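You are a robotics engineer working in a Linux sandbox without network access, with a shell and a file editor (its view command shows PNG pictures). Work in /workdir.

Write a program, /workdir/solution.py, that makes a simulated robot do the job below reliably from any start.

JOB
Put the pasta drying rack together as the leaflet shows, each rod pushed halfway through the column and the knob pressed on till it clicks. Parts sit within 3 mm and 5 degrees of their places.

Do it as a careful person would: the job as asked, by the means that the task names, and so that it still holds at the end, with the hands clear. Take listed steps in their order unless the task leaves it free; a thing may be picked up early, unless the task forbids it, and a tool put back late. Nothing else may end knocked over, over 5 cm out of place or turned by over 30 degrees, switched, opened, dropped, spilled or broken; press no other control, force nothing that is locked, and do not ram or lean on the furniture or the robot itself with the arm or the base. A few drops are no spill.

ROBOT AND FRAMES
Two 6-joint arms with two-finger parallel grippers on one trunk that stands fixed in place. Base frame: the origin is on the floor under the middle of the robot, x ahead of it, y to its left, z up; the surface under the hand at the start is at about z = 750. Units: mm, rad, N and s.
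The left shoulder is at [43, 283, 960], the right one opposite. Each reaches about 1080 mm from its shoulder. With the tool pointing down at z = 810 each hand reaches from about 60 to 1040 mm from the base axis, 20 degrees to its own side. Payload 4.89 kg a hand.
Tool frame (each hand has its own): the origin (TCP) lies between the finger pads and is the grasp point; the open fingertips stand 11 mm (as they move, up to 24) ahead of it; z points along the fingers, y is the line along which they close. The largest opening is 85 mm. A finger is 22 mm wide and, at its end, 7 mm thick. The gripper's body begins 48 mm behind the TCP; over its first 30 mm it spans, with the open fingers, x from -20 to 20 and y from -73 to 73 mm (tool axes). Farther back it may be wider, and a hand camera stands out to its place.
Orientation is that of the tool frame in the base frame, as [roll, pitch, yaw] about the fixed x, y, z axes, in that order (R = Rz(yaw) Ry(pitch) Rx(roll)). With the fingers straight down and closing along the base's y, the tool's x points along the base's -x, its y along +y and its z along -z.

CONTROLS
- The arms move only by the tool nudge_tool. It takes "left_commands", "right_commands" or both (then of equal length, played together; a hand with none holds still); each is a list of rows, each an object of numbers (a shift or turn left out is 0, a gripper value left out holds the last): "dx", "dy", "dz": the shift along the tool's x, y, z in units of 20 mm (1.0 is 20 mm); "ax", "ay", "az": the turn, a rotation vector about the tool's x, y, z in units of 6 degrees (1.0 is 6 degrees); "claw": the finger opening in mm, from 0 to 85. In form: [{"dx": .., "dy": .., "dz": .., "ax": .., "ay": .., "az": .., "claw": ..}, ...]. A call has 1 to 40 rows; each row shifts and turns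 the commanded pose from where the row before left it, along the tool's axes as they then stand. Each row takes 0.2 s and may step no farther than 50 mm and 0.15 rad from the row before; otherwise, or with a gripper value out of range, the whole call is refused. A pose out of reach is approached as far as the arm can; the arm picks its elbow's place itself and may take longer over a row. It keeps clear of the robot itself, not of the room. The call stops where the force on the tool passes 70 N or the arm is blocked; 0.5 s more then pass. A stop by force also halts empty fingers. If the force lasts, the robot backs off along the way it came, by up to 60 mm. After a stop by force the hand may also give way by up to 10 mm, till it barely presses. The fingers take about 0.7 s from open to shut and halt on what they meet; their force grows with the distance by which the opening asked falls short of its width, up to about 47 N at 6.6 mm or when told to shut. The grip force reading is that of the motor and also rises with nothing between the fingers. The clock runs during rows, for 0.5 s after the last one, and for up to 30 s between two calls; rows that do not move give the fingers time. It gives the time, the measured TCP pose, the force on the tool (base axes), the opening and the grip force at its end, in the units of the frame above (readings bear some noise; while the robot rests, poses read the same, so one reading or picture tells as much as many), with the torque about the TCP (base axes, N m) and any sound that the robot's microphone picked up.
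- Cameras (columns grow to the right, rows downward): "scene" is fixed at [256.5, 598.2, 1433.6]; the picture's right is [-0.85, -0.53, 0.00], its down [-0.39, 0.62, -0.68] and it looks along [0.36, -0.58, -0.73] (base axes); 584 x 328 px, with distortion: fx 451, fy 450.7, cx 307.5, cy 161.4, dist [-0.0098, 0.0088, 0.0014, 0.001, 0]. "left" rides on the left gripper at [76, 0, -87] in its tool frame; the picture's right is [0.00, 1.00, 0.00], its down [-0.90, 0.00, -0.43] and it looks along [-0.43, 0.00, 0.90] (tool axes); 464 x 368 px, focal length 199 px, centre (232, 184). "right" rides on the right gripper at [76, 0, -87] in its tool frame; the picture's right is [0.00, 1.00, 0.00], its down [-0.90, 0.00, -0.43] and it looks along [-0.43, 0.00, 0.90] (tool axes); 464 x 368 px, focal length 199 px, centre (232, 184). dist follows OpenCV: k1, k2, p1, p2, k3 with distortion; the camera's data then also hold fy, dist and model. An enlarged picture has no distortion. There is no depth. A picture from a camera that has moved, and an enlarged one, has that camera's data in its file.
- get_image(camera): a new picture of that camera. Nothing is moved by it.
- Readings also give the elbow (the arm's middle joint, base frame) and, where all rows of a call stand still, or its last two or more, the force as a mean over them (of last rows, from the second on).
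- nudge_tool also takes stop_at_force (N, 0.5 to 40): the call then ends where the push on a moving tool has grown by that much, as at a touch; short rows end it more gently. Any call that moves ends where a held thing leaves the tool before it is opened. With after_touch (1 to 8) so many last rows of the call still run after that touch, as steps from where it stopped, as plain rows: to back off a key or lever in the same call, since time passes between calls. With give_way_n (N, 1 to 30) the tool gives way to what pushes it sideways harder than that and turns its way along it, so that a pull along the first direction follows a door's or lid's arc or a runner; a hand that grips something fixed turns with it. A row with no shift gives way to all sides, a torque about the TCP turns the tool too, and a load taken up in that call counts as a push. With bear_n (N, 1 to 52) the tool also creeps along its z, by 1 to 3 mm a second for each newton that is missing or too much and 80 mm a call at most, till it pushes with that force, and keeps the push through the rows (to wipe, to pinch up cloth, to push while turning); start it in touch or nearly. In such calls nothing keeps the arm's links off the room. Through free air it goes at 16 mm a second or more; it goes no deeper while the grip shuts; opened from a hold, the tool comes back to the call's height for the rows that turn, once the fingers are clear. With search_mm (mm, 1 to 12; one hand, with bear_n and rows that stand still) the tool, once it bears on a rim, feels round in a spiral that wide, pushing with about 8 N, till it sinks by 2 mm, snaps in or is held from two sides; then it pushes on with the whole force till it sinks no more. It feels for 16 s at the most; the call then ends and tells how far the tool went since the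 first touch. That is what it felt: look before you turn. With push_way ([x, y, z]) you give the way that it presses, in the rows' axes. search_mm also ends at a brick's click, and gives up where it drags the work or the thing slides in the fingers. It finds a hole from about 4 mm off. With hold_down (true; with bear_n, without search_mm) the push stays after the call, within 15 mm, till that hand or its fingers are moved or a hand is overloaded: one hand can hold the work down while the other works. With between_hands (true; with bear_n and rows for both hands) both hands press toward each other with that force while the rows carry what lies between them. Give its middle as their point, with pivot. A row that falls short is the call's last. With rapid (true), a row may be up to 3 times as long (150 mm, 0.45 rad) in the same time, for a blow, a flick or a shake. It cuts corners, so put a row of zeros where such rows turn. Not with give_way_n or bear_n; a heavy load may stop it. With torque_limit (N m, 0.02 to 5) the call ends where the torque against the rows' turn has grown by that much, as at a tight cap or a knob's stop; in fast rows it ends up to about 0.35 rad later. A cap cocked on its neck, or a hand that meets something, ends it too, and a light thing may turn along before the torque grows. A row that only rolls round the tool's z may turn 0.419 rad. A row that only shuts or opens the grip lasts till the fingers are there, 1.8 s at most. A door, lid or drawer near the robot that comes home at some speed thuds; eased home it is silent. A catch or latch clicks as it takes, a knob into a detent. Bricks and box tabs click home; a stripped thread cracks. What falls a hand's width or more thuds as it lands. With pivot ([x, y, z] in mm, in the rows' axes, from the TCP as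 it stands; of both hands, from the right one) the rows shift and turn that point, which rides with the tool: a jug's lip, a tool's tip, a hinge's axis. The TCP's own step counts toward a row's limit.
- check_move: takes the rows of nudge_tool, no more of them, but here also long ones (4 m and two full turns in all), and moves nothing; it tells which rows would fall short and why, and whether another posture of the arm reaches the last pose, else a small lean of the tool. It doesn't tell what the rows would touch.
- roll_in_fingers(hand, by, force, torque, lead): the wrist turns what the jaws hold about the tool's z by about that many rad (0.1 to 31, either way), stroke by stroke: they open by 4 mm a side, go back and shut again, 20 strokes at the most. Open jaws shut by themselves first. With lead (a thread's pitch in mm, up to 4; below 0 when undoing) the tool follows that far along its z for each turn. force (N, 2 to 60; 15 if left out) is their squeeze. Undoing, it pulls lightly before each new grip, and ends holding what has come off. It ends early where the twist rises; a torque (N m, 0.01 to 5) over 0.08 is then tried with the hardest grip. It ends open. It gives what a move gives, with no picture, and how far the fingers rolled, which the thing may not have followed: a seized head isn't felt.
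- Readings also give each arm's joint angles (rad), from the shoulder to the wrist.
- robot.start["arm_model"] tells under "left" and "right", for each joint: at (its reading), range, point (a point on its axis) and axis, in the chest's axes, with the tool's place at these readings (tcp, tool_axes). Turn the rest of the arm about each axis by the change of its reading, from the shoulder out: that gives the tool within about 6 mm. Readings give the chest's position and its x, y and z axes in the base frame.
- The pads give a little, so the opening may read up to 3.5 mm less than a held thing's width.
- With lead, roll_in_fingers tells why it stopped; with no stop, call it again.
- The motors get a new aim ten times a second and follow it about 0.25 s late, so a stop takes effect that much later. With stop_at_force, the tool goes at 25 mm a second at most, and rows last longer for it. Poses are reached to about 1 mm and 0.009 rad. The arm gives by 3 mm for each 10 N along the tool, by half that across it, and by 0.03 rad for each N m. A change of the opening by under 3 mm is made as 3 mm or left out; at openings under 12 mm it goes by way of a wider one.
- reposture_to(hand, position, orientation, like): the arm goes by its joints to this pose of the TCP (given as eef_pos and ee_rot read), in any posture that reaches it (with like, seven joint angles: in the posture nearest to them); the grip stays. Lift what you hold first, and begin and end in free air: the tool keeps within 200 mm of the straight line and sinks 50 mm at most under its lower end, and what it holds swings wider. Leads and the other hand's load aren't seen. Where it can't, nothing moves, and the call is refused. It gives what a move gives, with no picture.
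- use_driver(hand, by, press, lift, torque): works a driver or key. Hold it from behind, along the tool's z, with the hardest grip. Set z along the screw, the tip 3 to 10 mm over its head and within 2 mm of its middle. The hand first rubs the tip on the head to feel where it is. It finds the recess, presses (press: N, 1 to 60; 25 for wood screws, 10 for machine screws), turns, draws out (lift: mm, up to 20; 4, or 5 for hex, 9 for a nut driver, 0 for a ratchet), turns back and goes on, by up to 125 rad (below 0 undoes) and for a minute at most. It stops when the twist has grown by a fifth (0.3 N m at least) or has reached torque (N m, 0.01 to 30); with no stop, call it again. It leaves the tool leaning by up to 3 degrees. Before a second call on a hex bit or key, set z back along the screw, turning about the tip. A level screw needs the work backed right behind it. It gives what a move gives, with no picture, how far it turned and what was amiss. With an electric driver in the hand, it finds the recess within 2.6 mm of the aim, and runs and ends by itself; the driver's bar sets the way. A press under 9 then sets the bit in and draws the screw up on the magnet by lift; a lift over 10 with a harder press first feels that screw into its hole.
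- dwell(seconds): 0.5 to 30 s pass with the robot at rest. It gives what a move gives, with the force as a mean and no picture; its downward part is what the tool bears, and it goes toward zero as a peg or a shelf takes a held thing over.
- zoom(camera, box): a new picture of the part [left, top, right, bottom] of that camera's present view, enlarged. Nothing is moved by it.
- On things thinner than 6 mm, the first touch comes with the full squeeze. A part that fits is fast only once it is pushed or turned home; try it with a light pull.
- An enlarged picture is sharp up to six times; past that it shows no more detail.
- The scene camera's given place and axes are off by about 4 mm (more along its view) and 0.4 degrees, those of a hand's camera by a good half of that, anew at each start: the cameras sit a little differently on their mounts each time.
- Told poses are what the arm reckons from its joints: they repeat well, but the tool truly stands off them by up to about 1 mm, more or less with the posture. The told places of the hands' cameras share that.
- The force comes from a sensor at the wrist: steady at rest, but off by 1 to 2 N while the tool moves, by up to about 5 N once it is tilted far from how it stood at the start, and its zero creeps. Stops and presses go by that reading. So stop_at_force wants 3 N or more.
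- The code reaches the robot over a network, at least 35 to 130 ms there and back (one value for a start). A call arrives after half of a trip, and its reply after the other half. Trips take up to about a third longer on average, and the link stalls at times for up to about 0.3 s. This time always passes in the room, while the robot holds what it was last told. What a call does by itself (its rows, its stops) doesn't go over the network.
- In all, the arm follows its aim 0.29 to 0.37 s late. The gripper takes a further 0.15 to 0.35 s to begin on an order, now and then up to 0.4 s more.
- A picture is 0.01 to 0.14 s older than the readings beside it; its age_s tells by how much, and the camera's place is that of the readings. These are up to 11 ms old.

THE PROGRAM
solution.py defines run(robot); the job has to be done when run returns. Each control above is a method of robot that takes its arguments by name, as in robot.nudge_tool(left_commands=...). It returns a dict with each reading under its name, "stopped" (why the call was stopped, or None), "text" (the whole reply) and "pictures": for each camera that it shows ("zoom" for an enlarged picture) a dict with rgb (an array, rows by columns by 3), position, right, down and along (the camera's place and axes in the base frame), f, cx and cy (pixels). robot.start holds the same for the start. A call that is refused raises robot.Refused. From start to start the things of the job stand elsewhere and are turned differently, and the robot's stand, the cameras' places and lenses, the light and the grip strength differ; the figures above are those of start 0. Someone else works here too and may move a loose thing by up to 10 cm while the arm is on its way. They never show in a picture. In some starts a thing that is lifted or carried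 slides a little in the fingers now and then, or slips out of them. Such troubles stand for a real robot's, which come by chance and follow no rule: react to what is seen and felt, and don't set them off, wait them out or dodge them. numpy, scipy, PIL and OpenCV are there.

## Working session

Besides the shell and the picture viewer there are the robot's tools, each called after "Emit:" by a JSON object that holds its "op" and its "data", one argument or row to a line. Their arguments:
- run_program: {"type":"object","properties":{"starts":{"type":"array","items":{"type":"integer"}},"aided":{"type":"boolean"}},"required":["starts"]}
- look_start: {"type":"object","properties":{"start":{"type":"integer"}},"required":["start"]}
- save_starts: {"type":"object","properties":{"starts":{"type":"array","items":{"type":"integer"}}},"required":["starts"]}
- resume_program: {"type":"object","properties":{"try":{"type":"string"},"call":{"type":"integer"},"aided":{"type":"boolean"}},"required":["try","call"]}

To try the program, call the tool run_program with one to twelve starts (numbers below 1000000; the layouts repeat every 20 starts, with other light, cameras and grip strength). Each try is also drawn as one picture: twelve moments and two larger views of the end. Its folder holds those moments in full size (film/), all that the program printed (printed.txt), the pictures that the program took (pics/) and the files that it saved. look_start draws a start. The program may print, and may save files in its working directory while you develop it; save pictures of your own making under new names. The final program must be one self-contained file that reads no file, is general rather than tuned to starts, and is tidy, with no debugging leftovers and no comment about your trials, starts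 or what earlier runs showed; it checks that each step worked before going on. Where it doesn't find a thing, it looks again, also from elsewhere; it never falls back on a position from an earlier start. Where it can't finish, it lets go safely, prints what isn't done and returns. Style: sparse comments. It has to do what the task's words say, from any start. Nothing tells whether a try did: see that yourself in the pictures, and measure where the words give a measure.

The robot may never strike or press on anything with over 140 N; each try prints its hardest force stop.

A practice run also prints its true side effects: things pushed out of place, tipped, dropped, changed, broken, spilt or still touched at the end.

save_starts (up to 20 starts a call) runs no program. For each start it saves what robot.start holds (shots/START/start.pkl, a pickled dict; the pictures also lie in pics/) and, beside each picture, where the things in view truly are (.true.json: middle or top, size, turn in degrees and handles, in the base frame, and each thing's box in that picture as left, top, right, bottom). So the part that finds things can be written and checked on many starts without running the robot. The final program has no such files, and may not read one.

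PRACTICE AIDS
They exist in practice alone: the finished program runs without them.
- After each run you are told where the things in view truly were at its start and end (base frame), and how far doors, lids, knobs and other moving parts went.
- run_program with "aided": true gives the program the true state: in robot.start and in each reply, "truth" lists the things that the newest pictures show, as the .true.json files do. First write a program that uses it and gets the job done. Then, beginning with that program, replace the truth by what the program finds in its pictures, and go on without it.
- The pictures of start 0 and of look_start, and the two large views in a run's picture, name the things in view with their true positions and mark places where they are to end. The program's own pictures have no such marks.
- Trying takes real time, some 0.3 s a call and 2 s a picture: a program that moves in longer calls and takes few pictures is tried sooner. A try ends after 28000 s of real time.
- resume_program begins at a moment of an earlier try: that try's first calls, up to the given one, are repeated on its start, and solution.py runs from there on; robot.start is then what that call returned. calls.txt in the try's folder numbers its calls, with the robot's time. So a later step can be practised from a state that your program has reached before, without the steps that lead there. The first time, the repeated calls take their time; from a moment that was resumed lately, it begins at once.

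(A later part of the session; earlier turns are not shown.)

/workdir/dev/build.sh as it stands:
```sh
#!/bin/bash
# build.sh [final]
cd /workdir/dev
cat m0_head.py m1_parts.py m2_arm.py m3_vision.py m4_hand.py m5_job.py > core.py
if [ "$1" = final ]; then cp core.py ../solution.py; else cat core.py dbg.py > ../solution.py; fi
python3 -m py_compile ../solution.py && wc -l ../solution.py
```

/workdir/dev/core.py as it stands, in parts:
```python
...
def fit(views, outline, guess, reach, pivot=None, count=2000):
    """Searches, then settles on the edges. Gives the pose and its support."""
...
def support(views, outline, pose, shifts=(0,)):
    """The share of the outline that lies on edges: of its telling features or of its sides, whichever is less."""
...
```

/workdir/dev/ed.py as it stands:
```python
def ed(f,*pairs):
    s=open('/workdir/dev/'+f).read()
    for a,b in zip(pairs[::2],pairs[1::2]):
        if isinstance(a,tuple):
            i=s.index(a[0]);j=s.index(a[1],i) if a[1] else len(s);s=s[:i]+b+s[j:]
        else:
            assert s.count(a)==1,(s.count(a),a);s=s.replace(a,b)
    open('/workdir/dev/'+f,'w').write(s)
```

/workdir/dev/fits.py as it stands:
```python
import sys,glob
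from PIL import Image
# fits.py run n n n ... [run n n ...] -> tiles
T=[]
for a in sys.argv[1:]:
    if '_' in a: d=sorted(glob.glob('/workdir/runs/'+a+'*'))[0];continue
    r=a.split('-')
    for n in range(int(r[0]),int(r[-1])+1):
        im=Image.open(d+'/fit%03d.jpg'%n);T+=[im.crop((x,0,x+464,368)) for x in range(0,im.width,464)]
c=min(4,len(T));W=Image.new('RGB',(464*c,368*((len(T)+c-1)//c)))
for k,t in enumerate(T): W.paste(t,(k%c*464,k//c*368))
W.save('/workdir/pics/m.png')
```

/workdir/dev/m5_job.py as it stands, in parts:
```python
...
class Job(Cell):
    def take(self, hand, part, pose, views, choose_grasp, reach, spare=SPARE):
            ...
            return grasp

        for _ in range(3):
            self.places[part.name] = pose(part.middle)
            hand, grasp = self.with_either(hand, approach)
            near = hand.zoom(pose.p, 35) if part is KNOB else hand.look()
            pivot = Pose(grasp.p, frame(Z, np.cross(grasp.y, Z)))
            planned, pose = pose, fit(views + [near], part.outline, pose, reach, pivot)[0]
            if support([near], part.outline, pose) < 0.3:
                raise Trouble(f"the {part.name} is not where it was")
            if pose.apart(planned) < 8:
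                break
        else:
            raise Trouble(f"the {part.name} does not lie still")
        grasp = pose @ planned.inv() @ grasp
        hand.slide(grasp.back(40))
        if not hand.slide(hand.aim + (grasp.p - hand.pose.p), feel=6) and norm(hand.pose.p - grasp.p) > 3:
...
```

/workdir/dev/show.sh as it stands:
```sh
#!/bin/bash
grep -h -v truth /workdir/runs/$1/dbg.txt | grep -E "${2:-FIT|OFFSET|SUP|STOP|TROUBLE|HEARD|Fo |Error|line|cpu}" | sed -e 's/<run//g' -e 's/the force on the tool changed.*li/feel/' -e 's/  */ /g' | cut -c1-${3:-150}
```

Emit:
{"op": "run_program", "data": {
  "starts": [5,6,9,11],
  "aided": true
}}

```text
start 5: the program ran to its end; ended at 1771 s after 813 calls; force stops 0; side effects: drier rod5 on the floor; picture: runs/021_start5/film.png
truly, at the start (base frame, mm): pasta rack foot middle [647.0, -9.0, 762.0], turned -26.0 degrees; rack column middle [728.0, 262.0, 783.0], turned -92.0 degrees; drying rod middle [715.0, -210.0, 775.0], turned 2.0 degrees; drying rod middle [716.0, -250.0, 775.0], turned 2.0 degrees; drying rod middle [718.0, -290.0, 775.0], turned 2.0 degrees; drying rod middle [720.0, -330.0, 775.0], turned 2.0 degrees; drying rod middle [722.0, -370.0, 775.0], turned 2.0 degrees; drying rod middle [723.0, -410.0, 775.0], turned 2.0 degrees; rack knob middle [645.0, 323.0, 774.0], turned -117.0 degrees; rod board middle [719.0, -310.0, 763.0], turned -88.0 degrees; column board middle [729.0, 279.0, 762.0], turned -92.0 degrees
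truly, at the end (base frame, mm): pasta rack foot middle [647.0, -9.0, 762.0], turned -26.0 degrees; rack column middle [647.0, -10.0, 898.0], turned -28.0 degrees; drying rod middle [647.0, -11.0, 913.0], turned 76.0 degrees; drying rod middle [647.0, -10.0, 933.0], turned 107.0 degrees; drying rod middle [647.0, -9.0, 953.0], turned 136.0 degrees; drying rod middle [647.0, -9.0, 973.0], turned -13.0 degrees; drying rod middle [17.0, -306.0, 5.0], turned -158.0 degrees; drying rod middle [647.0, -9.0, 993.0], turned 17.0 degrees; rack knob middle [645.0, 323.0, 774.0], turned -117.0 degrees; rod board middle [719.0, -310.0, 763.0], turned -88.0 degrees
Not done: rod 6, the knob, the last check of the rods (the rod is nowhere to be seen).

start 6: the program ran to its end; ended at 707 s after 294 calls; force stops 0; side effects: none; picture: runs/021_start6/film.png
truly, at the start (base frame, mm): pasta rack foot middle [619.0, 27.0, 762.0], turned -3.0 degrees; rack column middle [572.0, 257.0, 783.0], turned -89.0 degrees; drying rod middle [560.0, -154.0, 775.0], turned 4.0 degrees; drying rod middle [563.0, -194.0, 775.0], turned 4.0 degrees; drying rod middle [565.0, -234.0, 775.0], turned 4.0 degrees; drying rod middle [568.0, -273.0, 775.0], turned 4.0 degrees; drying rod middle [571.0, -313.0, 775.0], turned 4.0 degrees; drying rod middle [573.0, -353.0, 775.0], turned 4.0 degrees; rack knob middle [489.0, 329.0, 774.0], turned 59.0 degrees; rod board middle [567.0, -254.0, 763.0], turned -86.0 degrees; pasta rack leaflet middle [880.0, -86.0, 883.0], turned -90.0 degrees; column board middle [572.0, 274.0, 762.0], turned -89.0 degrees
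truly, at the end (base frame, mm): pasta rack foot middle [619.0, 27.0, 762.0], turned -3.0 degrees; rack column middle [619.0, 27.0, 898.0], turned 176.0 degrees; drying rod middle [619.0, 27.0, 913.0], turned 101.0 degrees; drying rod middle [620.0, 27.0, 933.0], turned 131.0 degrees; drying rod middle [619.0, 26.0, 953.0], turned -19.0 degrees; drying rod middle [620.0, 27.0, 973.0], turned 12.0 degrees; drying rod middle [618.0, 27.0, 993.0], turned 41.0 degrees; drying rod middle [618.0, 26.0, 1013.0], turned 71.0 degrees; rack knob middle [619.0, 27.0, 1051.0], turned 97.0 degrees; column board middle [572.0, 274.0, 762.0], turned -89.0 degrees; rod board middle [567.0, -254.0, 763.0], turned -86.0 degrees

start 9: the program ran to its end; ended at 648 s after 276 calls; force stops 0; side effects: none; picture: runs/021_start9/film.png
truly, at the start (base frame, mm): pasta rack foot middle [699.0, -40.0, 762.0], turned -70.0 degrees; rack column middle [681.0, 217.0, 783.0], turned -87.0 degrees; drying rod middle [701.0, -279.0, 775.0], turned 1.0 degrees; drying rod middle [702.0, -319.0, 775.0], turned 1.0 degrees; drying rod middle [702.0, -359.0, 775.0], turned 1.0 degrees; drying rod middle [703.0, -399.0, 775.0], turned 1.0 degrees; drying rod middle [703.0, -439.0, 775.0], turned 1.0 degrees; drying rod middle [704.0, -479.0, 775.0], turned 1.0 degrees; rack knob middle [648.0, 279.0, 774.0], turned 32.0 degrees; rod board middle [703.0, -380.0, 763.0], turned -89.0 degrees; column board middle [681.0, 234.0, 762.0], turned -87.0 degrees
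truly, at the end (base frame, mm): pasta rack foot middle [699.0, -40.0, 762.0], turned -71.0 degrees; rack column middle [699.0, -40.0, 898.0], turned 107.0 degrees; drying rod middle [699.0, -41.0, 913.0], turned 34.0 degrees; drying rod middle [699.0, -41.0, 933.0], turned 62.0 degrees; drying rod middle [699.0, -41.0, 953.0], turned 93.0 degrees; drying rod middle [700.0, -41.0, 973.0], turned -58.0 degrees; drying rod middle [699.0, -41.0, 993.0], turned -28.0 degrees; drying rod middle [699.0, -40.0, 1013.0], turned 3.0 degrees; rack knob middle [699.0, -40.0, 1051.0], turned 30.0 degrees; rod board middle [703.0, -380.0, 763.0], turned -89.0 degrees

start 11: the program ran to its end; ended at 946 s after 426 calls; force stops 0; side effects: none; picture: runs/021_start11/film.png
truly, at the start (base frame, mm): pasta rack foot middle [736.0, -15.0, 762.0], turned -148.0 degrees; rack column middle [737.0, 307.0, 783.0], turned -86.0 degrees; drying rod middle [735.0, -231.0, 775.0], turned 5.0 degrees; drying rod middle [738.0, -270.0, 775.0], turned 5.0 degrees; drying rod middle [742.0, -310.0, 775.0], turned 5.0 degrees; drying rod middle [745.0, -350.0, 775.0], turned 5.0 degrees; drying rod middle [748.0, -390.0, 775.0], turned 5.0 degrees; drying rod middle [751.0, -430.0, 775.0], turned 5.0 degrees; rack knob middle [630.0, 201.0, 766.0], turned 140.0 degrees; rod board middle [743.0, -331.0, 763.0], turned -85.0 degrees; column board middle [737.0, 324.0, 762.0], turned -86.0 degrees
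truly, at the end (base frame, mm): pasta rack foot middle [736.0, -14.0, 762.0], turned -148.0 degrees; rack column middle [736.0, -14.0, 898.0], turned 33.0 degrees; drying rod middle [736.0, -14.0, 913.0], turned -40.0 degrees; drying rod middle [737.0, -14.0, 933.0], turned -11.0 degrees; drying rod middle [737.0, -14.0, 953.0], turned 16.0 degrees; drying rod middle [736.0, -14.0, 973.0], turned 50.0 degrees; drying rod middle [736.0, -13.0, 993.0], turned 79.0 degrees; drying rod middle [736.0, -13.0, 1013.0], turned 108.0 degrees; rack knob middle [736.0, -14.0, 1051.0], turned 23.0 degrees; rod board middle [743.0, -330.0, 763.0], turned -86.0 degrees; column board middle [739.0, 320.0, 762.0], turned -86.0 degrees
```

```bash
cd /workdir/dev; for s in 5 6 9 11; do echo == $s; ./show.sh 021_start$s 'TROUBLE|HEARD thud|cpu|CRASH' 150 | uniq -c | head -30; done; grep -n -B12 -A12 -m1 'rod has slipped' ../runs/021_start5/dbg.txt | cut -c1-260 | grep -v FIT
```

```text
== 5
      1 23 t=52 L travel<insert_column<stand_column n=6 [719.4, 189.7, 900.2] F [-1.5, -0.8, -0.7] w 42.0 HEARD thud
      1  TROUBLE-HOOK dropped column [751.2 186.1 901.9] depth 278
      1  TROUBLE ('the column has slipped out of the fingers',) check_grip<travel<insert_column
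      1 168 t=410 R travel<insert_rod<thread_rod n=16 [478.9, -211.9, 1037.9] F [-0.5, -0.1, -0.1] w 18.0 HEARD thud, thud, thud
      1 169 t=412 R travel<insert_rod<thread_rod n=3 [478.9, -211.9, 1038.0] F [-0.4, 0.0, 0.0] w 0.0 HEARD thud
      1  TROUBLE-HOOK dropped rod [ 541.9 -210.4 1013.2] depth 69
      1  TROUBLE ('the rod has slipped out of the fingers',) check_grip<travel<insert_rod
      8  TROUBLE ('the rod is nowhere to be seen',) locate<fetch<fetch_rod
      1 cpu 254 calls 813 pics 404
== 6
      1  TROUBLE-HOOK dropped column [600.6 193.4 910.1] depth 232
      1  TROUBLE ('the column has slipped out of the fingers',) check_grip<travel<insert_column
      1 244 t=581 L travel<mount_knob<fit_knob n=12 [597.9, 215.1, 1029.1] F [1.0, 1.4, -0.6] w 39.4 HEARD thud
      1  TROUBLE-HOOK dropped knob [ 600.1 213.3 1019.2] depth 232
      1  TROUBLE ('the knob has slipped out of the fingers',) check_grip<travel<mount_knob
      1 cpu 64 calls 294 pics 80
== 9
      1 23 t=52 L travel<insert_column<stand_column n=11 [666.1, 117.1, 924.7] F [0.9, -0.5, -0.6] w 41.9 HEARD thud
      1  TROUBLE-HOOK dropped column [695.3 116. 935.3] depth 220
      1  TROUBLE ('the column has slipped out of the fingers',) check_grip<travel<insert_column
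      1  TROUBLE-HOOK dropped rod [ 780.3 -291.5 891.5] depth 306
      1  TROUBLE ('the rod has slipped out of the fingers',) check_grip<travel<insert_rod
      1 cpu 59 calls 276 pics 73
== 11
      1  TROUBLE-HOOK dropped column [779.9 286.9 878.9] depth 258
      1  TROUBLE ('the column has slipped out of the fingers',) check_grip<travel<insert_column
      1  TROUBLE ('the rod is not where it was',) take<fetch<fetch_rod
      1  TROUBLE-HOOK dropped rod [ 636.5 -119.6 901.9] depth 113
      1  TROUBLE ('the rod has slipped out of the fingers',) check_grip<travel<insert_rod
      1  TROUBLE ('the rod does not slide through',) insert_rod<thread_rod<attempt
      1 322 t=716 L travel<mount_knob<fit_knob n=23 [760.9, -18.3, 1104.5] F [0.0, -0.4, -0.5] w 40.0 HEARD thud, thud
      1  TROUBLE-HOOK dropped knob [ 761.1 -18.6 1093.9] depth 238
      1  TROUBLE ('the knob has slipped out of the fingers',) check_grip<travel<mount_knob
      1  TROUBLE ('the knob is not where it was',) take<mount_knob<fit_knob
      1 cpu 84 calls 426 pics 115
255-161 t=390 R claw<approach<take n=3 [716.7, -370.0, 1097.2] F [0.6, 1.2, -0.9] w 28.0   
256-162 t=395 R travel<approach<take n=21 [624.6, -375.1, 836.8] F [0.2, 1.1, 0.0] w 28.0   
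257-    truth [('foot', 647, -9, 762, -26, 0), ('lumn', 647, -10, 899, -28, 0), (' rod', 647, -11, 913, 76, 15), (' rod', 647, -9, 933, 107, 15), (' rod', 647, -9, 953, 136, 15), (' rod', 647, -9, 973, -13, 15), ('knob', 645, 323, 774, -117, 0)]
259-  SUP take<fetch<fetch_rod rod q=0.95
260-164 t=397 R slide<take<fetch n=4 [634.8, -373.7, 819.5] F [-0.9, 1.7, 0.4] w 28.0   
261-165 t=400 R slide<take<fetch n=11 [654.9, -371.5, 785.6] F [-1.4, 1.0, -0.2] w 28.0   
262-166 t=402 R claw<take<fetch n=3 [654.9, -371.9, 785.6] F [-1.2, -1.0, 0.0] w 9.6   
263-167 t=405 R slide<take<fetch n=9 [654.6, -371.6, 840.1] F [-0.1, 0.7, -0.9] w 9.6   
264-168 t=410 R travel<insert_rod<thread_rod n=16 [478.9, -211.9, 1037.9] F [-0.5, -0.1, -0.1] w 18.0   HEARD thud, thud, thud
265-169 t=412 R travel<insert_rod<thread_rod n=3 [478.9, -211.9, 1038.0] F [-0.4, 0.0, 0.0] w 0.0   HEARD thud
266-  TROUBLE-HOOK dropped rod [ 541.9 -210.4 1013.2] depth 69
267:  TROUBLE ('the rod has slipped out of the fingers',) check_grip<travel<insert_rod
268-170 t=414 L claw<unsteady<back_out n=3 [650.0, -1.1, 1044.2] F [-2.6, 0.3, -1.2] w 50.4   
269-171 t=416 L slide<unsteady<back_out n=8 [660.2, 32.0, 1093.1] F [-2.8, 0.2, -1.8] w 50.4   
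270-172 t=420 R travel<peer<locate n=14 [582.4, -253.4, 1096.5] F [0.3, 0.0, -0.9] w 0.0   
271-173 t=422 R claw<peer<locate n=3 [582.4, -253.4, 1096.6] F [0.4, 0.0, -0.8] w 85.2   
272-    truth [('foot', 647, -9, 762, -26, 0), ('lumn', 647, -10, 898, -28, 0), (' rod', 647, -11, 913, 76, 15), (' rod', 647, -9, 933, 107, 15), (' rod', 647, -9, 953, 136, 15), (' rod', 647, -9, 973, -13, 15), (' rod', 17, -306, 5, -158, 99), ('knob', 645, 3
273-  SPOT 174 rod [(0.96, 723, -408, 3), (0.65, 630, -328, 93), (0.5, 805, -284, 92), (0.44, 705, -186, 2)]
274-    truth [('foot', 647, -9, 762, -26, 0), ('lumn', 647, -10, 898, -28, 0), (' rod', 647, -11, 913, 76, 15), (' rod', 647, -9, 933, 107, 15), (' rod', 647, -9, 953, 136, 15), (' rod', 647, -9, 973, -13, 15), (' rod', 17, -306, 5, -158, 99), ('knob', 645, 3
276-  SUP study_rod<locate<fetch r q=0.51
277-176 t=427 R travel<peer<settle_height n=14 [708.4, -401.4, 975.5] F [0.7, 0.6, -0.2] w 85.2   
278-    truth [('foot', 647, -9, 762, -26, 0), ('lumn', 647, -10, 898, -28, 0), (' rod', 647, -11, 913, 76, 15), (' rod', 647, -9, 933, 107, 15), (' rod', 647, -9, 953, 136, 15), (' rod', 647, -9, 973, -13, 15), (' rod', 17, -306, 5, -158, 99), ('knob', 645, 3
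```

```bash
cd /workdir/dev; grep -B14 -A1 'not where it was\|not slide through' ../runs/021_start11/dbg.txt | cut -c1-230 | grep -v 'find_held\|claw<'
```

```text
67 t=151 R travel<peer<locate n=19 [741.4, -249.1, 1097.1] F [-0.8, 0.5, 0.0] w 85.3   
    truth [('foot', 736, -14, 762, -148, 0), ('lumn', 736, -14, 898, 33, 0), ('knob', 630, 201, 766, 140, 0)]
  SPOT 68 rod [(0.97, 740, -267, 4), (0.97, 745, -347, 5), (0.97, 752, -427, 4), (0.97, 748, -387, 5), (0.97, 741, -308, 5), (0.96, 736, -228, 5), (0.51, 834, -330, 94), (0.5, 656, -365, 94), (0.4, 736, -327, 14)]
    truth [('foot', 736, -14, 762, -148, 0), ('lumn', 736, -14, 898, 33, 0), ('knob', 630, 201, 766, 140, 0)]
  FIT 26 study_rod<locate<fetch rod q=0.79 d [-0.1  1.9 -0.5 -0.3  0.  -0. ] at [ 736.5 -230.   774.6] z [0.997, 0.081, -0.001]
  SUP study_rod<locate<fetch r q=0.98
70 t=155 R travel<peer<settle_height n=11 [750.8, -342.3, 1039.9] F [0.0, 0.4, 0.8] w 85.3   
    truth [('foot', 736, -14, 762, -148, 0), ('lumn', 736, -14, 898, 33, 0), ('knob', 630, 201, 766, 140, 0)]
  FIT 27 settle_height<study_rod<locate rod q=0.76 d [ 0.1 -0.4 -0.5  0.  -0.2  0. ] at [ 736.  -229.7  774.8] z [0.997, 0.082, -0.005]
73 t=163 R travel<approach<take n=20 [639.2, -237.4, 839.5] F [-0.4, 1.7, 0.5] w 28.1   
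    truth [('foot', 736, -14, 762, -148, 0), ('lumn', 736, -14, 898, 33, 0), ('knob', 630, 201, 766, 140, 0)]
  FIT 28 take<fetch<fetch_rod rod q=0.58 d [ 0.2  0.  -0.1  0.   0.   0. ] at [ 736.2 -229.6  774.6] z [0.997, 0.082, -0.005]
  SUP take<fetch<fetch_rod rod q=0.17
  TROUBLE ('the rod is not where it was',) take<fetch<fetch_rod
75 t=169 R travel<peer<locate n=26 [693.1, -187.7, 1097.4] F [-0.3, 0.7, 0.1] w 28.1   
--
227 t=513 R slide<take<fetch n=9 [682.0, -393.8, 841.7] F [-0.7, 1.4, -0.2] w 9.7   
228 t=520 R travel<insert_rod<thread_rod n=23 [684.3, -273.1, 1001.4] F [-0.1, -0.8, 0.0] w 9.7   
    truth [('foot', 736, -14, 762, -148, 0), ('lumn', 735, -14, 899, 34, 0), (' rod', 735, -14, 913, -40, 15), (' rod', 737, -14, 933, -11, 135), (' rod', 736, -14, 953, 18, 15), (' rod', 735, -15, 973, 49, 15), (' rod', 698, -209
    truth [('foot', 736, -14, 762, -148, 0), ('lumn', 735, -14, 899, 34, 0), (' rod', 735, -14, 913, -40, 15), (' rod', 737, -14, 933, -11, 135), (' rod', 736, -14, 953, 18, 15), (' rod', 735, -15, 973, 49, 15), (' rod', 698, -209
  FIT 78 measure_rod<insert_rod<thread_rod ringed q=0.45 d [ 0.   0.  -0.   0.   0.1  0. ] at [ 697.7 -207.8  989.4] z [0.202, 0.979, -0.001]
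  SUP measure_rod<insert_rod<thread_rod rod q=0.71
  FIT 79 insert_rod<thread_rod<attempt column q=0.91 d [-0.4 -1.9 -0.8  0.4  0.  -0. ] at [734.9 -14.4 773.6] z [-0.0, 0.0, 1.0]
231 t=522 R slide<insert_rod<thread_rod n=5 [688.9, -249.5, 1005.7] F [0.0, 0.2, 0.3] w 9.7   
232 t=524 R slide<bring<insert_rod n=3 [688.9, -249.6, 1005.8] F [0.2, 0.0, 0.1] w 9.7   
233 t=525 R slide<insert_rod<thread_rod n=12 [690.2, -238.6, 1006.0] F [-0.2, 0.2, 0.7] w 9.7  STOP stopped in row 5 (right hand): the force on the tool changed by as much as was asked; the commanded pose now l 
234 t=528 R slide<insert_rod<thread_rod n=11 [682.5, -279.0, 1006.2] F [0.0, 1.1, 0.7] w 9.7   
  TROUBLE ('the rod does not slide through',) insert_rod<thread_rod<attempt
--
363 t=810 L slide<release<set_down n=8 [613.5, 607.5, 821.5] F [2.5, -0.8, -1.8] w 50.0   
364 t=814 L travel<peer<locate n=18 [650.8, 512.3, 1096.3] F [-0.1, 0.3, -0.9] w 50.0   
    truth [('foot', 736, -14, 762, -148, 0), ('lumn', 736, -14, 898, 34, 0), (' rod', 736, -14, 913, -40, 15), (' rod', 737, -14, 933, -10, 135), (' rod', 737, -14, 953, 17, 15), (' rod', 735, -14, 973, 50, 15), (' rod', 736, -14,
  SPOT 366 knob [(0.35, 650, 567, 0)]
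    truth [('foot', 736, -14, 762, -148, 0), ('lumn', 736, -14, 898, 34, 0), (' rod', 736, -14, 913, -40, 15), (' rod', 737, -14, 933, -10, 135), (' rod', 737, -14, 953, 17, 15), (' rod', 735, -14, 973, 50, 15), (' rod', 736, -14,
368 t=820 L travel<peer<study_knob n=12 [651.9, 618.3, 907.4] F [1.5, -0.3, -1.1] w 84.8   
    truth [('foot', 736, -14, 762, -148, 0), ('lumn', 736, -14, 898, 34, 0), (' rod', 736, -14, 913, -40, 15), (' rod', 737, -14, 933, -10, 135), (' rod', 737, -14, 953, 17, 15), (' rod', 735, -14, 973, 50, 15), (' rod', 736, -14,
  FIT 116 study_knob<locate<ready_knob knob q=0.97 d [-0.2 -0.4 -0.4 -0.   0.   0.1] at [650.6 570.1 769.2] z [0.0, 0.0, 1.0]
371 t=826 L travel<approach<take n=12 [652.2, 570.3, 838.9] F [0.6, 0.3, -0.3] w 50.0   
    truth [('foot', 736, -14, 762, -148, 0), ('lumn', 736, -14, 898, 34, 0), (' rod', 736, -14, 913, -40, 15), (' rod', 737, -14, 933, -10, 135), (' rod', 737, -14, 953, 17, 15), (' rod', 735, -14, 973, 50, 15), (' rod', 736, -14,
  FIT 117 take<mount_knob<fit_knob knob q=0.64 d [-0.1  0.2 -0.2 -0.  -0.   0. ] at [650.8 570.2 769. ] z [0.0, 0.0, 1.0]
  SUP take<mount_knob<fit_knob knob q=0.00
  TROUBLE ('the knob is not where it was',) take<mount_knob<fit_knob
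373 t=830 L travel<peer<locate n=13 [650.3, 510.7, 1097.1] F [0.0, 0.0, -0.5] w 50.0   
```

```bash
cd /workdir/dev; python3 fits.py 021_start11 26 28 117 78 79 116
```

```text
(no output)
```

View /workdir/pics/m.png

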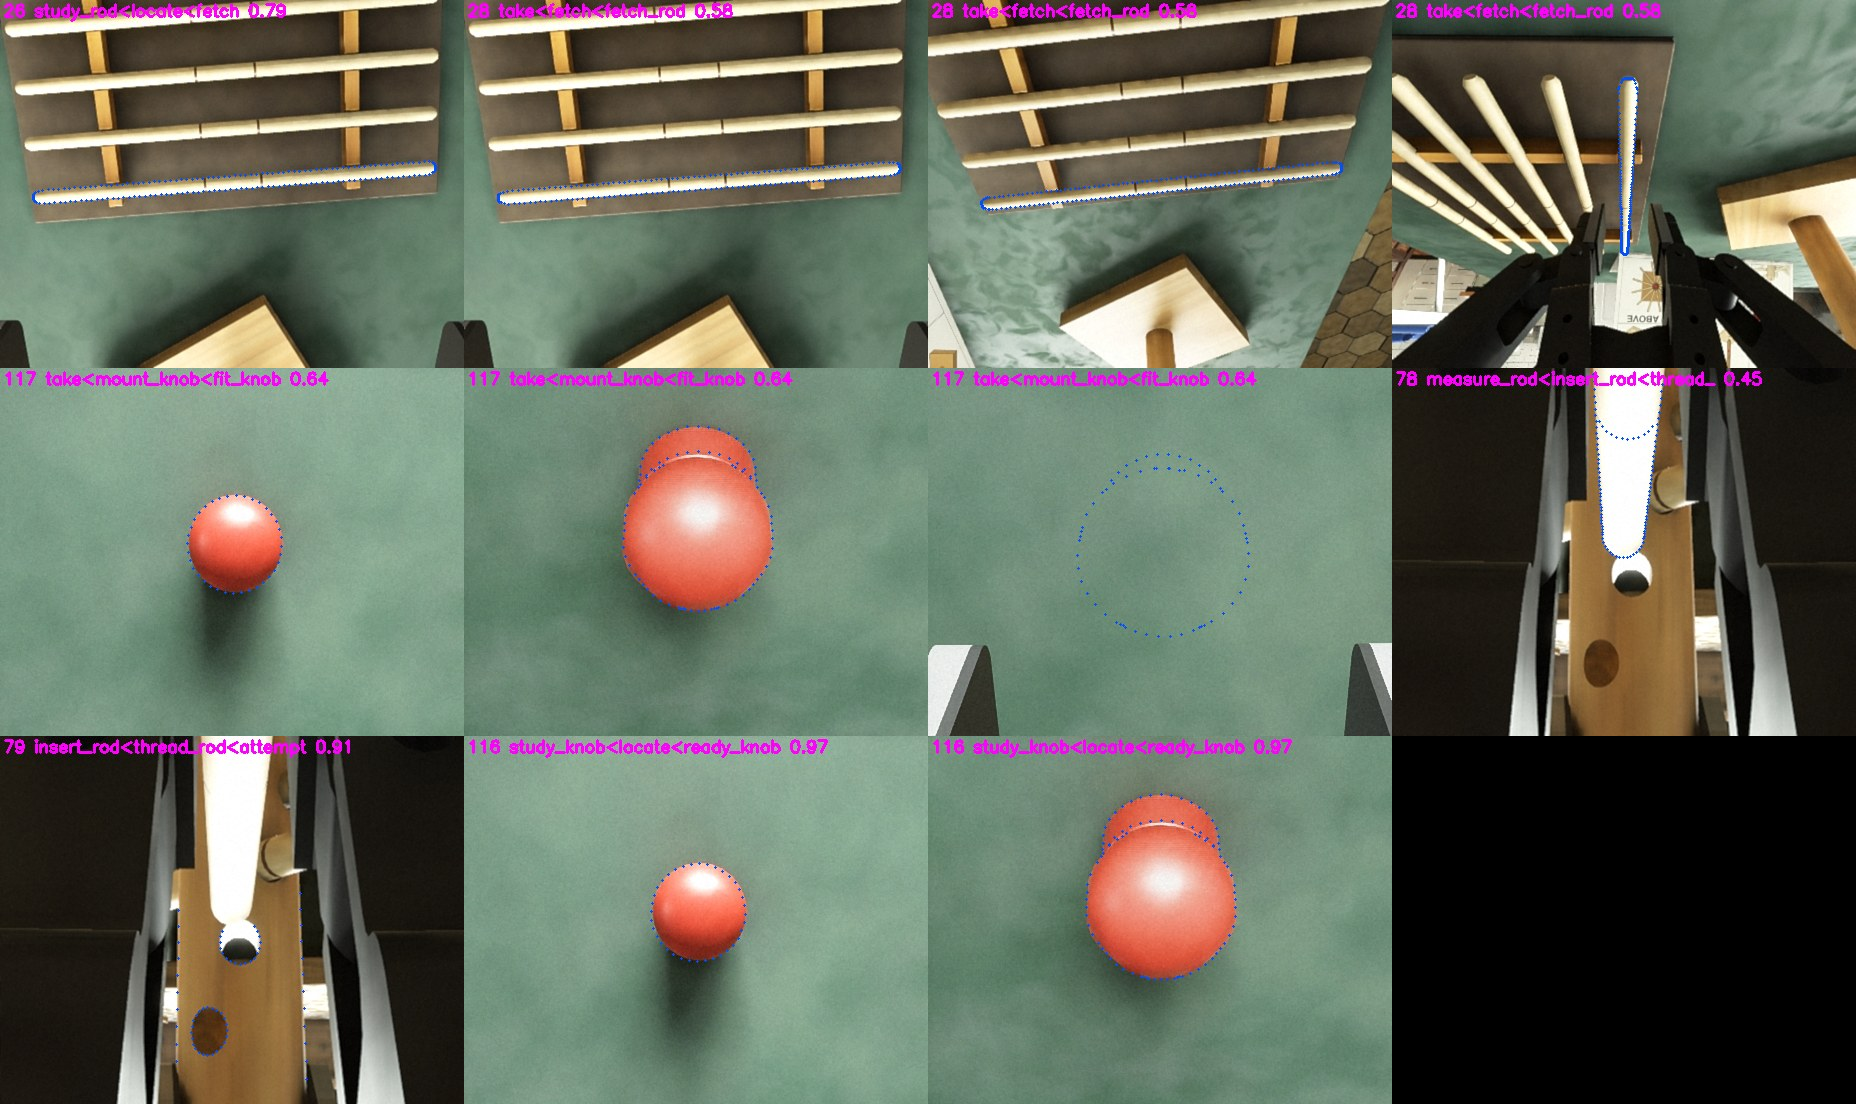

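```bash
cd /workdir/dev; python3 - <<'EOF'
from ed import ed
ed('m5_job.py','            if support([near], part.outline, pose) < 0.3:','            if fit([near], part.outline, pose, (1.5, 1.5, 1.5, 0, 0, 0), count=300)[1] < 0.3:')
EOF
./build.sh; cat sm.py
```

```text
1929 ../solution.py
"""summary of runs: sm.py 015"""
import sys,glob,re,collections
Q=collections.defaultdict(list)
for d in sorted(glob.glob('/workdir/runs/'+sys.argv[1]+'*'),key=lambda d:int(d.split('start')[1])):
    try: L=open(d+'/dbg.txt').read().split('\n')
    except OSError: continue
    off=' '.join('%s:%s'%tuple(l.split()[1:3]) for l in L if 'OFFSET' in l)
    print(d[14:],off,'| coltries',sum('slide<insert_column' in l and 'STOP' in l for l in L),'|',open(d+'/printed.txt').read().strip()[:200])
    call=0
    for l in L:
        if l[:1].isdigit(): call=l.split()[0]
        m=re.match(r'  (FIT \d+|SUP) (\S+) (\S*) q=(\S+)',l)
        if m: Q[m[1][:3]+' '+'<'.join(m[2].split('<')[:2 if m[2].startswith(('measure_held','seated')) else 1])+' '+m[3]].append((float(m[4]),d.split('start')[1]+':'+m[1][4:]))
        if 'TROUBLE' in l: print('    ',call,l.strip()[:130])
        if 'HEARD' in l and 'snap' not in l: print('    ',l[:60],l[l.index('HEARD'):])
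if len(sys.argv)>2:
    for k,v in Q.items(): v.sort();print('%-46s n=%d med %.2f low'%(k,len(v),v[len(v)//2][0]),' '.join('%.2f(%s)'%x for x in v[:3]))
```

Emit:
{"op": "run_program", "data": {
  "starts": [60,61,62,63,64,65,66,67,68,69,70,71]
}}

```text
start 60: the program ran to its end; ended at 507 s after 215 calls; force stops 0; side effects: none; picture: runs/022_start60/film.png
truly, at the start (base frame, mm): pasta rack foot middle [634.0, 82.0, 762.0], turned -14.0 degrees; rack column middle [599.0, 315.0, 783.0], turned -86.0 degrees; drying rod middle [576.0, -80.0, 775.0], turned 1.0 degrees; drying rod middle [576.0, -120.0, 775.0], turned 1.0 degrees; drying rod middle [576.0, -160.0, 775.0], turned 1.0 degrees; drying rod middle [577.0, -200.0, 775.0], turned 1.0 degrees; drying rod middle [577.0, -240.0, 775.0], turned 1.0 degrees; drying rod middle [578.0, -280.0, 775.0], turned 1.0 degrees; rack knob middle [490.0, 251.0, 774.0], turned 173.0 degrees; rod board middle [577.0, -181.0, 763.0], turned -89.0 degrees; column board middle [599.0, 332.0, 762.0], turned -86.0 degrees
truly, at the end (base frame, mm): pasta rack foot middle [634.0, 83.0, 762.0], turned -14.0 degrees; rack column middle [635.0, 83.0, 898.0], turned 167.0 degrees; drying rod middle [634.0, 83.0, 913.0], turned 91.0 degrees; drying rod middle [634.0, 82.0, 933.0], turned 122.0 degrees; drying rod middle [635.0, 83.0, 953.0], turned -28.0 degrees; drying rod middle [635.0, 83.0, 973.0], turned 2.0 degrees; drying rod middle [634.0, 83.0, 993.0], turned 32.0 degrees; drying rod middle [634.0, 82.0, 1013.0], turned 62.0 degrees; rack knob middle [635.0, 83.0, 1051.0], turned 164.0 degrees; column board middle [599.0, 332.0, 762.0], turned -86.0 degrees

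start 61: the program ran to its end; ended at 577 s after 253 calls; force stops 0; side effects: none; picture: runs/022_start61/film.png
truly, at the start (base frame, mm): pasta rack foot middle [560.0, 93.0, 762.0], turned 91.0 degrees; rack column middle [629.0, 314.0, 783.0], turned -100.0 degrees; drying rod middle [563.0, -114.0, 775.0], turned 13.0 degrees; drying rod middle [572.0, -153.0, 775.0], turned 13.0 degrees; drying rod middle [581.0, -192.0, 775.0], turned 13.0 degrees; drying rod middle [590.0, -231.0, 775.0], turned 13.0 degrees; drying rod middle [599.0, -270.0, 775.0], turned 13.0 degrees; drying rod middle [608.0, -309.0, 775.0], turned 13.0 degrees; rack knob middle [505.0, 409.0, 774.0], turned -29.0 degrees; column board middle [632.0, 331.0, 762.0], turned -100.0 degrees; rod board middle [586.0, -212.0, 763.0], turned -77.0 degrees
truly, at the end (base frame, mm): pasta rack foot middle [560.0, 93.0, 762.0], turned 91.0 degrees; rack column middle [560.0, 94.0, 898.0], turned -89.0 degrees; drying rod middle [561.0, 94.0, 913.0], turned 16.0 degrees; drying rod middle [559.0, 93.0, 933.0], turned 45.0 degrees; drying rod middle [559.0, 93.0, 953.0], turned 76.0 degrees; drying rod middle [560.0, 94.0, 973.0], turned 107.0 degrees; drying rod middle [559.0, 94.0, 993.0], turned 136.0 degrees; drying rod middle [560.0, 94.0, 1013.0], turned -14.0 degrees; rack knob middle [560.0, 94.0, 1051.0], turned -73.0 degrees; column board middle [632.0, 331.0, 762.0], turned -100.0 degrees; rod board middle [586.0, -212.0, 763.0], turned -77.0 degrees

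start 62: the program ran to its end; ended at 509 s after 214 calls; force stops 0; side effects: none; picture: runs/022_start62/film.png
truly, at the start (base frame, mm): pasta rack foot middle [698.0, -68.0, 762.0], turned 58.0 degrees; rack column middle [635.0, 165.0, 783.0], turned -102.0 degrees; drying rod middle [623.0, -313.0, 775.0], turned 2.0 degrees; drying rod middle [624.0, -353.0, 775.0], turned 2.0 degrees; drying rod middle [625.0, -393.0, 775.0], turned 2.0 degrees; drying rod middle [626.0, -433.0, 775.0], turned 2.0 degrees; drying rod middle [628.0, -473.0, 775.0], turned 2.0 degrees; drying rod middle [629.0, -513.0, 775.0], turned 2.0 degrees; rack knob middle [504.0, 252.0, 774.0], turned 62.0 degrees; rod board middle [626.0, -414.0, 763.0], turned -88.0 degrees; column board middle [639.0, 181.0, 762.0], turned -102.0 degrees
truly, at the end (base frame, mm): pasta rack foot middle [698.0, -67.0, 762.0], turned 58.0 degrees; rack column middle [698.0, -67.0, 898.0], turned -120.0 degrees; drying rod middle [698.0, -68.0, 913.0], turned -15.0 degrees; drying rod middle [698.0, -67.0, 933.0], turned 15.0 degrees; drying rod middle [697.0, -68.0, 953.0], turned 45.0 degrees; drying rod middle [697.0, -67.0, 973.0], turned 74.0 degrees; drying rod middle [697.0, -67.0, 993.0], turned 105.0 degrees; drying rod middle [699.0, -68.0, 1013.0], turned 134.0 degrees; rack knob middle [698.0, -67.0, 1051.0], turned 53.0 degrees; rod board middle [626.0, -414.0, 763.0], turned -88.0 degrees

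start 63: the program ran to its end; ended at 649 s after 276 calls; force stops 0; side effects: none; picture: runs/022_start63/film.png
truly, at the start (base frame, mm): pasta rack foot middle [469.0, 187.0, 762.0], turned 79.0 degrees; rack column middle [526.0, 380.0, 783.0], turned -96.0 degrees; drying rod middle [576.0, -94.0, 775.0], turned -13.0 degrees; drying rod middle [568.0, -133.0, 775.0], turned -13.0 degrees; drying rod middle [559.0, -172.0, 775.0], turned -13.0 degrees; drying rod middle [550.0, -211.0, 775.0], turned -13.0 degrees; drying rod middle [542.0, -250.0, 775.0], turned -13.0 degrees; drying rod middle [533.0, -289.0, 775.0], turned -13.0 degrees; rack knob middle [419.0, 450.0, 774.0], turned 35.0 degrees; column board middle [529.0, 397.0, 762.0], turned -96.0 degrees; rod board middle [555.0, -192.0, 763.0], turned -103.0 degrees; pasta rack leaflet middle [871.0, 101.0, 883.0], turned -91.0 degrees
truly, at the end (base frame, mm): pasta rack foot middle [468.0, 187.0, 762.0], turned 79.0 degrees; rack column middle [467.0, 186.0, 898.0], turned -101.0 degrees; drying rod middle [468.0, 187.0, 913.0], turned 3.0 degrees; drying rod middle [467.0, 187.0, 933.0], turned 34.0 degrees; drying rod middle [467.0, 186.0, 953.0], turned 65.0 degrees; drying rod middle [467.0, 186.0, 973.0], turned 94.0 degrees; drying rod middle [467.0, 186.0, 993.0], turned 123.0 degrees; drying rod middle [468.0, 186.0, 1013.0], turned 152.0 degrees; rack knob middle [467.0, 186.0, 1051.0], turned 43.0 degrees; column board middle [529.0, 397.0, 762.0], turned -96.0 degrees; rod board middle [555.0, -190.0, 763.0], turned -103.0 degrees

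start 64: the program ran to its end; ended at 546 s after 235 calls; force stops 0; side effects: none; picture: runs/022_start64/film.png
truly, at the start (base frame, mm): pasta rack foot middle [564.0, 117.0, 762.0], turned 155.0 degrees; rack column middle [600.0, 322.0, 783.0], turned -85.0 degrees; drying rod middle [623.0, -161.0, 775.0], turned 2.0 degrees; drying rod middle [625.0, -201.0, 775.0], turned 2.0 degrees; drying rod middle [626.0, -241.0, 775.0], turned 2.0 degrees; drying rod middle [628.0, -281.0, 775.0], turned 2.0 degrees; drying rod middle [630.0, -321.0, 775.0], turned 2.0 degrees; drying rod middle [631.0, -361.0, 775.0], turned 2.0 degrees; rack knob middle [559.0, 389.0, 774.0], turned 153.0 degrees; rod board middle [627.0, -261.0, 763.0], turned -88.0 degrees; column board middle [599.0, 339.0, 762.0], turned -85.0 degrees; pasta rack leaflet middle [914.0, 66.0, 883.0], turned -90.0 degrees
truly, at the end (base frame, mm): pasta rack foot middle [564.0, 117.0, 762.0], turned 155.0 degrees; rack column middle [563.0, 117.0, 898.0], turned 155.0 degrees; drying rod middle [564.0, 117.0, 913.0], turned 79.0 degrees; drying rod middle [564.0, 117.0, 933.0], turned 109.0 degrees; drying rod middle [563.0, 118.0, 953.0], turned 139.0 degrees; drying rod middle [564.0, 117.0, 973.0], turned -11.0 degrees; drying rod middle [563.0, 117.0, 993.0], turned 20.0 degrees; drying rod middle [563.0, 117.0, 1013.0], turned 51.0 degrees; rack knob middle [563.0, 117.0, 1051.0], turned 151.0 degrees; column board middle [599.0, 340.0, 762.0], turned -86.0 degrees; rod board middle [627.0, -261.0, 763.0], turned -88.0 degrees

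start 65: the program ran to its end; ended at 595 s after 248 calls; force stops 0; side effects: none; picture: runs/022_start65/film.png
truly, at the start (base frame, mm): pasta rack foot middle [647.0, -9.0, 762.0], turned -26.0 degrees; rack column middle [728.0, 262.0, 783.0], turned -92.0 degrees; drying rod middle [715.0, -210.0, 775.0], turned 2.0 degrees; drying rod middle [716.0, -250.0, 775.0], turned 2.0 degrees; drying rod middle [718.0, -290.0, 775.0], turned 2.0 degrees; drying rod middle [720.0, -330.0, 775.0], turned 2.0 degrees; drying rod middle [721.0, -370.0, 775.0], turned 2.0 degrees; drying rod middle [723.0, -410.0, 775.0], turned 2.0 degrees; rack knob middle [645.0, 322.0, 774.0], turned -117.0 degrees; column board middle [729.0, 279.0, 762.0], turned -92.0 degrees; rod board middle [719.0, -311.0, 763.0], turned -88.0 degrees
truly, at the end (base frame, mm): pasta rack foot middle [647.0, -9.0, 762.0], turned -27.0 degrees; rack column middle [647.0, -9.0, 898.0], turned 153.0 degrees; drying rod middle [647.0, -9.0, 913.0], turned 78.0 degrees; drying rod middle [648.0, -10.0, 933.0], turned 109.0 degrees; drying rod middle [647.0, -9.0, 953.0], turned 138.0 degrees; drying rod middle [648.0, -9.0, 973.0], turned -12.0 degrees; drying rod middle [647.0, -9.0, 993.0], turned 18.0 degrees; drying rod middle [647.0, -10.0, 1013.0], turned 48.0 degrees; rack knob middle [647.0, -9.0, 1051.0], turned -143.0 degrees; rod board middle [719.0, -310.0, 763.0], turned -88.0 degrees

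start 66: the program ran to its end; ended at 669 s after 297 calls; force stops 0; side effects: none; picture: runs/022_start66/film.png
truly, at the start (base frame, mm): pasta rack foot middle [619.0, 27.0, 762.0], turned -3.0 degrees; rack column middle [572.0, 257.0, 783.0], turned -89.0 degrees; drying rod middle [560.0, -154.0, 775.0], turned 4.0 degrees; drying rod middle [563.0, -194.0, 775.0], turned 4.0 degrees; drying rod middle [565.0, -234.0, 775.0], turned 4.0 degrees; drying rod middle [568.0, -273.0, 775.0], turned 4.0 degrees; drying rod middle [571.0, -313.0, 775.0], turned 4.0 degrees; drying rod middle [573.0, -353.0, 775.0], turned 4.0 degrees; rack knob middle [489.0, 329.0, 774.0], turned 59.0 degrees; column board middle [572.0, 274.0, 762.0], turned -89.0 degrees; rod board middle [567.0, -254.0, 763.0], turned -86.0 degrees; pasta rack leaflet middle [880.0, -86.0, 883.0], turned -90.0 degrees
truly, at the end (base frame, mm): pasta rack foot middle [619.0, 28.0, 762.0], turned -3.0 degrees; rack column middle [619.0, 28.0, 898.0], turned 177.0 degrees; drying rod middle [619.0, 28.0, 913.0], turned 102.0 degrees; drying rod middle [619.0, 27.0, 933.0], turned -47.0 degrees; drying rod middle [619.0, 27.0, 953.0], turned -18.0 degrees; drying rod middle [618.0, 28.0, 973.0], turned 13.0 degrees; drying rod middle [619.0, 28.0, 993.0], turned 43.0 degrees; drying rod middle [619.0, 28.0, 1013.0], turned 72.0 degrees; rack knob middle [619.0, 28.0, 1051.0], turned 94.0 degrees; column board middle [572.0, 274.0, 762.0], turned -89.0 degrees; rod board middle [567.0, -253.0, 763.0], turned -86.0 degrees

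start 67: the program ran to its end; ended at 762 s after 334 calls; force stops 0; side effects: none; picture: runs/022_start67/film.png
truly, at the start (base frame, mm): pasta rack foot middle [630.0, 119.0, 762.0], turned -40.0 degrees; rack column middle [664.0, 397.0, 783.0], turned -92.0 degrees; drying rod middle [711.0, -89.0, 775.0], turned -7.0 degrees; drying rod middle [706.0, -128.0, 775.0], turned -7.0 degrees; drying rod middle [701.0, -168.0, 775.0], turned -7.0 degrees; drying rod middle [696.0, -208.0, 775.0], turned -7.0 degrees; drying rod middle [690.0, -247.0, 775.0], turned -7.0 degrees; drying rod middle [685.0, -287.0, 775.0], turned -7.0 degrees; rack knob middle [553.0, 280.0, 766.0], turned -175.0 degrees; column board middle [665.0, 414.0, 762.0], turned -92.0 degrees; rod board middle [698.0, -189.0, 763.0], turned -97.0 degrees
truly, at the end (base frame, mm): pasta rack foot middle [629.0, 120.0, 762.0], turned -40.0 degrees; rack column middle [629.0, 120.0, 898.0], turned 141.0 degrees; drying rod middle [629.0, 119.0, 913.0], turned 66.0 degrees; drying rod middle [629.0, 120.0, 933.0], turned 95.0 degrees; drying rod middle [629.0, 120.0, 953.0], turned 125.0 degrees; drying rod middle [630.0, 120.0, 973.0], turned -24.0 degrees; drying rod middle [629.0, 120.0, 993.0], turned 5.0 degrees; drying rod middle [629.0, 120.0, 1013.0], turned 36.0 degrees; rack knob middle [629.0, 120.0, 1051.0], turned -114.0 degrees; column board middle [665.0, 415.0, 762.0], turned -92.0 degrees

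start 68: the program ran to its end; ended at 646 s after 276 calls; force stops 0; side effects: none; picture: runs/022_start68/film.png
truly, at the start (base frame, mm): pasta rack foot middle [713.0, 31.0, 762.0], turned 136.0 degrees; rack column middle [746.0, 270.0, 783.0], turned -79.0 degrees; drying rod middle [726.0, -188.0, 775.0], turned 8.0 degrees; drying rod middle [732.0, -227.0, 775.0], turned 8.0 degrees; drying rod middle [737.0, -267.0, 775.0], turned 8.0 degrees; drying rod middle [743.0, -306.0, 775.0], turned 8.0 degrees; drying rod middle [748.0, -346.0, 775.0], turned 8.0 degrees; drying rod middle [754.0, -386.0, 775.0], turned 8.0 degrees; rack knob middle [754.0, 329.0, 774.0], turned -161.0 degrees; rod board middle [740.0, -287.0, 763.0], turned -82.0 degrees; column board middle [744.0, 287.0, 762.0], turned -79.0 degrees
truly, at the end (base frame, mm): pasta rack foot middle [713.0, 31.0, 762.0], turned 136.0 degrees; rack column middle [713.0, 30.0, 898.0], turned 135.0 degrees; drying rod middle [712.0, 29.0, 913.0], turned 60.0 degrees; drying rod middle [712.0, 30.0, 933.0], turned 91.0 degrees; drying rod middle [713.0, 31.0, 953.0], turned 120.0 degrees; drying rod middle [713.0, 31.0, 973.0], turned -30.0 degrees; drying rod middle [712.0, 31.0, 993.0], turned 0.0 degrees; drying rod middle [712.0, 31.0, 1013.0], turned 31.0 degrees; rack knob middle [713.0, 30.0, 1051.0], turned 156.0 degrees

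start 69: the program ran to its end; ended at 586 s after 259 calls; force stops 0; side effects: none; picture: runs/022_start69/film.png
truly, at the start (base frame, mm): pasta rack foot middle [699.0, -40.0, 762.0], turned -70.0 degrees; rack column middle [681.0, 216.0, 783.0], turned -87.0 degrees; drying rod middle [701.0, -280.0, 775.0], turned 1.0 degrees; drying rod middle [702.0, -320.0, 775.0], turned 1.0 degrees; drying rod middle [702.0, -360.0, 775.0], turned 1.0 degrees; drying rod middle [703.0, -400.0, 775.0], turned 1.0 degrees; drying rod middle [703.0, -440.0, 775.0], turned 1.0 degrees; drying rod middle [704.0, -480.0, 775.0], turned 1.0 degrees; rack knob middle [648.0, 279.0, 774.0], turned 32.0 degrees; rod board middle [702.0, -380.0, 763.0], turned -89.0 degrees; column board middle [681.0, 233.0, 762.0], turned -87.0 degrees
truly, at the end (base frame, mm): pasta rack foot middle [699.0, -41.0, 762.0], turned -70.0 degrees; rack column middle [699.0, -40.0, 898.0], turned -71.0 degrees; drying rod middle [698.0, -40.0, 913.0], turned 33.0 degrees; drying rod middle [699.0, -40.0, 933.0], turned 63.0 degrees; drying rod middle [699.0, -40.0, 953.0], turned 93.0 degrees; drying rod middle [699.0, -40.0, 973.0], turned 124.0 degrees; drying rod middle [700.0, -41.0, 993.0], turned -27.0 degrees; drying rod middle [700.0, -40.0, 1013.0], turned 3.0 degrees; rack knob middle [699.0, -40.0, 1051.0], turned 30.0 degrees; rod board middle [702.0, -379.0, 763.0], turned -89.0 degrees

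start 70: the program ran to its end; ended at 628 s after 276 calls; force stops 0; side effects: none; picture: runs/022_start70/film.png
truly, at the start (base frame, mm): pasta rack foot middle [721.0, 63.0, 762.0], turned -107.0 degrees; rack column middle [652.0, 315.0, 783.0], turned -84.0 degrees; drying rod middle [608.0, -129.0, 775.0], turned 1.0 degrees; drying rod middle [608.0, -169.0, 775.0], turned 1.0 degrees; drying rod middle [609.0, -209.0, 775.0], turned 1.0 degrees; drying rod middle [609.0, -249.0, 775.0], turned 1.0 degrees; drying rod middle [609.0, -289.0, 775.0], turned 1.0 degrees; drying rod middle [610.0, -329.0, 775.0], turned 1.0 degrees; rack knob middle [607.0, 157.0, 766.0], turned 179.0 degrees; rod board middle [609.0, -230.0, 763.0], turned -89.0 degrees; column board middle [651.0, 332.0, 762.0], turned -84.0 degrees
truly, at the end (base frame, mm): pasta rack foot middle [720.0, 64.0, 762.0], turned -107.0 degrees; rack column middle [720.0, 64.0, 898.0], turned -109.0 degrees; drying rod middle [720.0, 64.0, 913.0], turned -3.0 degrees; drying rod middle [720.0, 64.0, 933.0], turned 27.0 degrees; drying rod middle [720.0, 64.0, 953.0], turned 56.0 degrees; drying rod middle [720.0, 64.0, 973.0], turned 87.0 degrees; drying rod middle [721.0, 63.0, 993.0], turned 116.0 degrees; drying rod middle [720.0, 63.0, 1013.0], turned -34.0 degrees; rack knob middle [720.0, 64.0, 1051.0], turned -142.0 degrees; column board middle [651.0, 332.0, 762.0], turned -84.0 degrees; rod board middle [609.0, -229.0, 763.0], turned -89.0 degrees

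start 71: the program ran to its end; ended at 624 s after 269 calls; force stops 0; side effects: none; picture: runs/022_start71/film.png
truly, at the start (base frame, mm): pasta rack foot middle [736.0, -15.0, 762.0], turned -148.0 degrees; rack column middle [737.0, 307.0, 783.0], turned -86.0 degrees; drying rod middle [735.0, -230.0, 775.0], turned 5.0 degrees; drying rod middle [739.0, -270.0, 775.0], turned 5.0 degrees; drying rod middle [742.0, -310.0, 775.0], turned 5.0 degrees; drying rod middle [745.0, -350.0, 775.0], turned 5.0 degrees; drying rod middle [748.0, -390.0, 775.0], turned 5.0 degrees; drying rod middle [752.0, -430.0, 775.0], turned 5.0 degrees; rack knob middle [630.0, 201.0, 766.0], turned 140.0 degrees; rod board middle [743.0, -330.0, 763.0], turned -85.0 degrees; column board middle [737.0, 324.0, 762.0], turned -86.0 degrees
truly, at the end (base frame, mm): pasta rack foot middle [736.0, -15.0, 762.0], turned -148.0 degrees; rack column middle [736.0, -15.0, 898.0], turned -148.0 degrees; drying rod middle [737.0, -15.0, 913.0], turned 137.0 degrees; drying rod middle [737.0, -15.0, 933.0], turned -12.0 degrees; drying rod middle [735.0, -15.0, 953.0], turned 17.0 degrees; drying rod middle [736.0, -15.0, 973.0], turned 49.0 degrees; drying rod middle [737.0, -15.0, 993.0], turned 77.0 degrees; drying rod middle [736.0, -15.0, 1013.0], turned 107.0 degrees; rack knob middle [736.0, -15.0, 1051.0], turned 148.0 degrees; rod board middle [743.0, -330.0, 763.0], turned -85.0 degrees; column board middle [737.0, 324.0, 762.0], turned -86.0 degrees
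```

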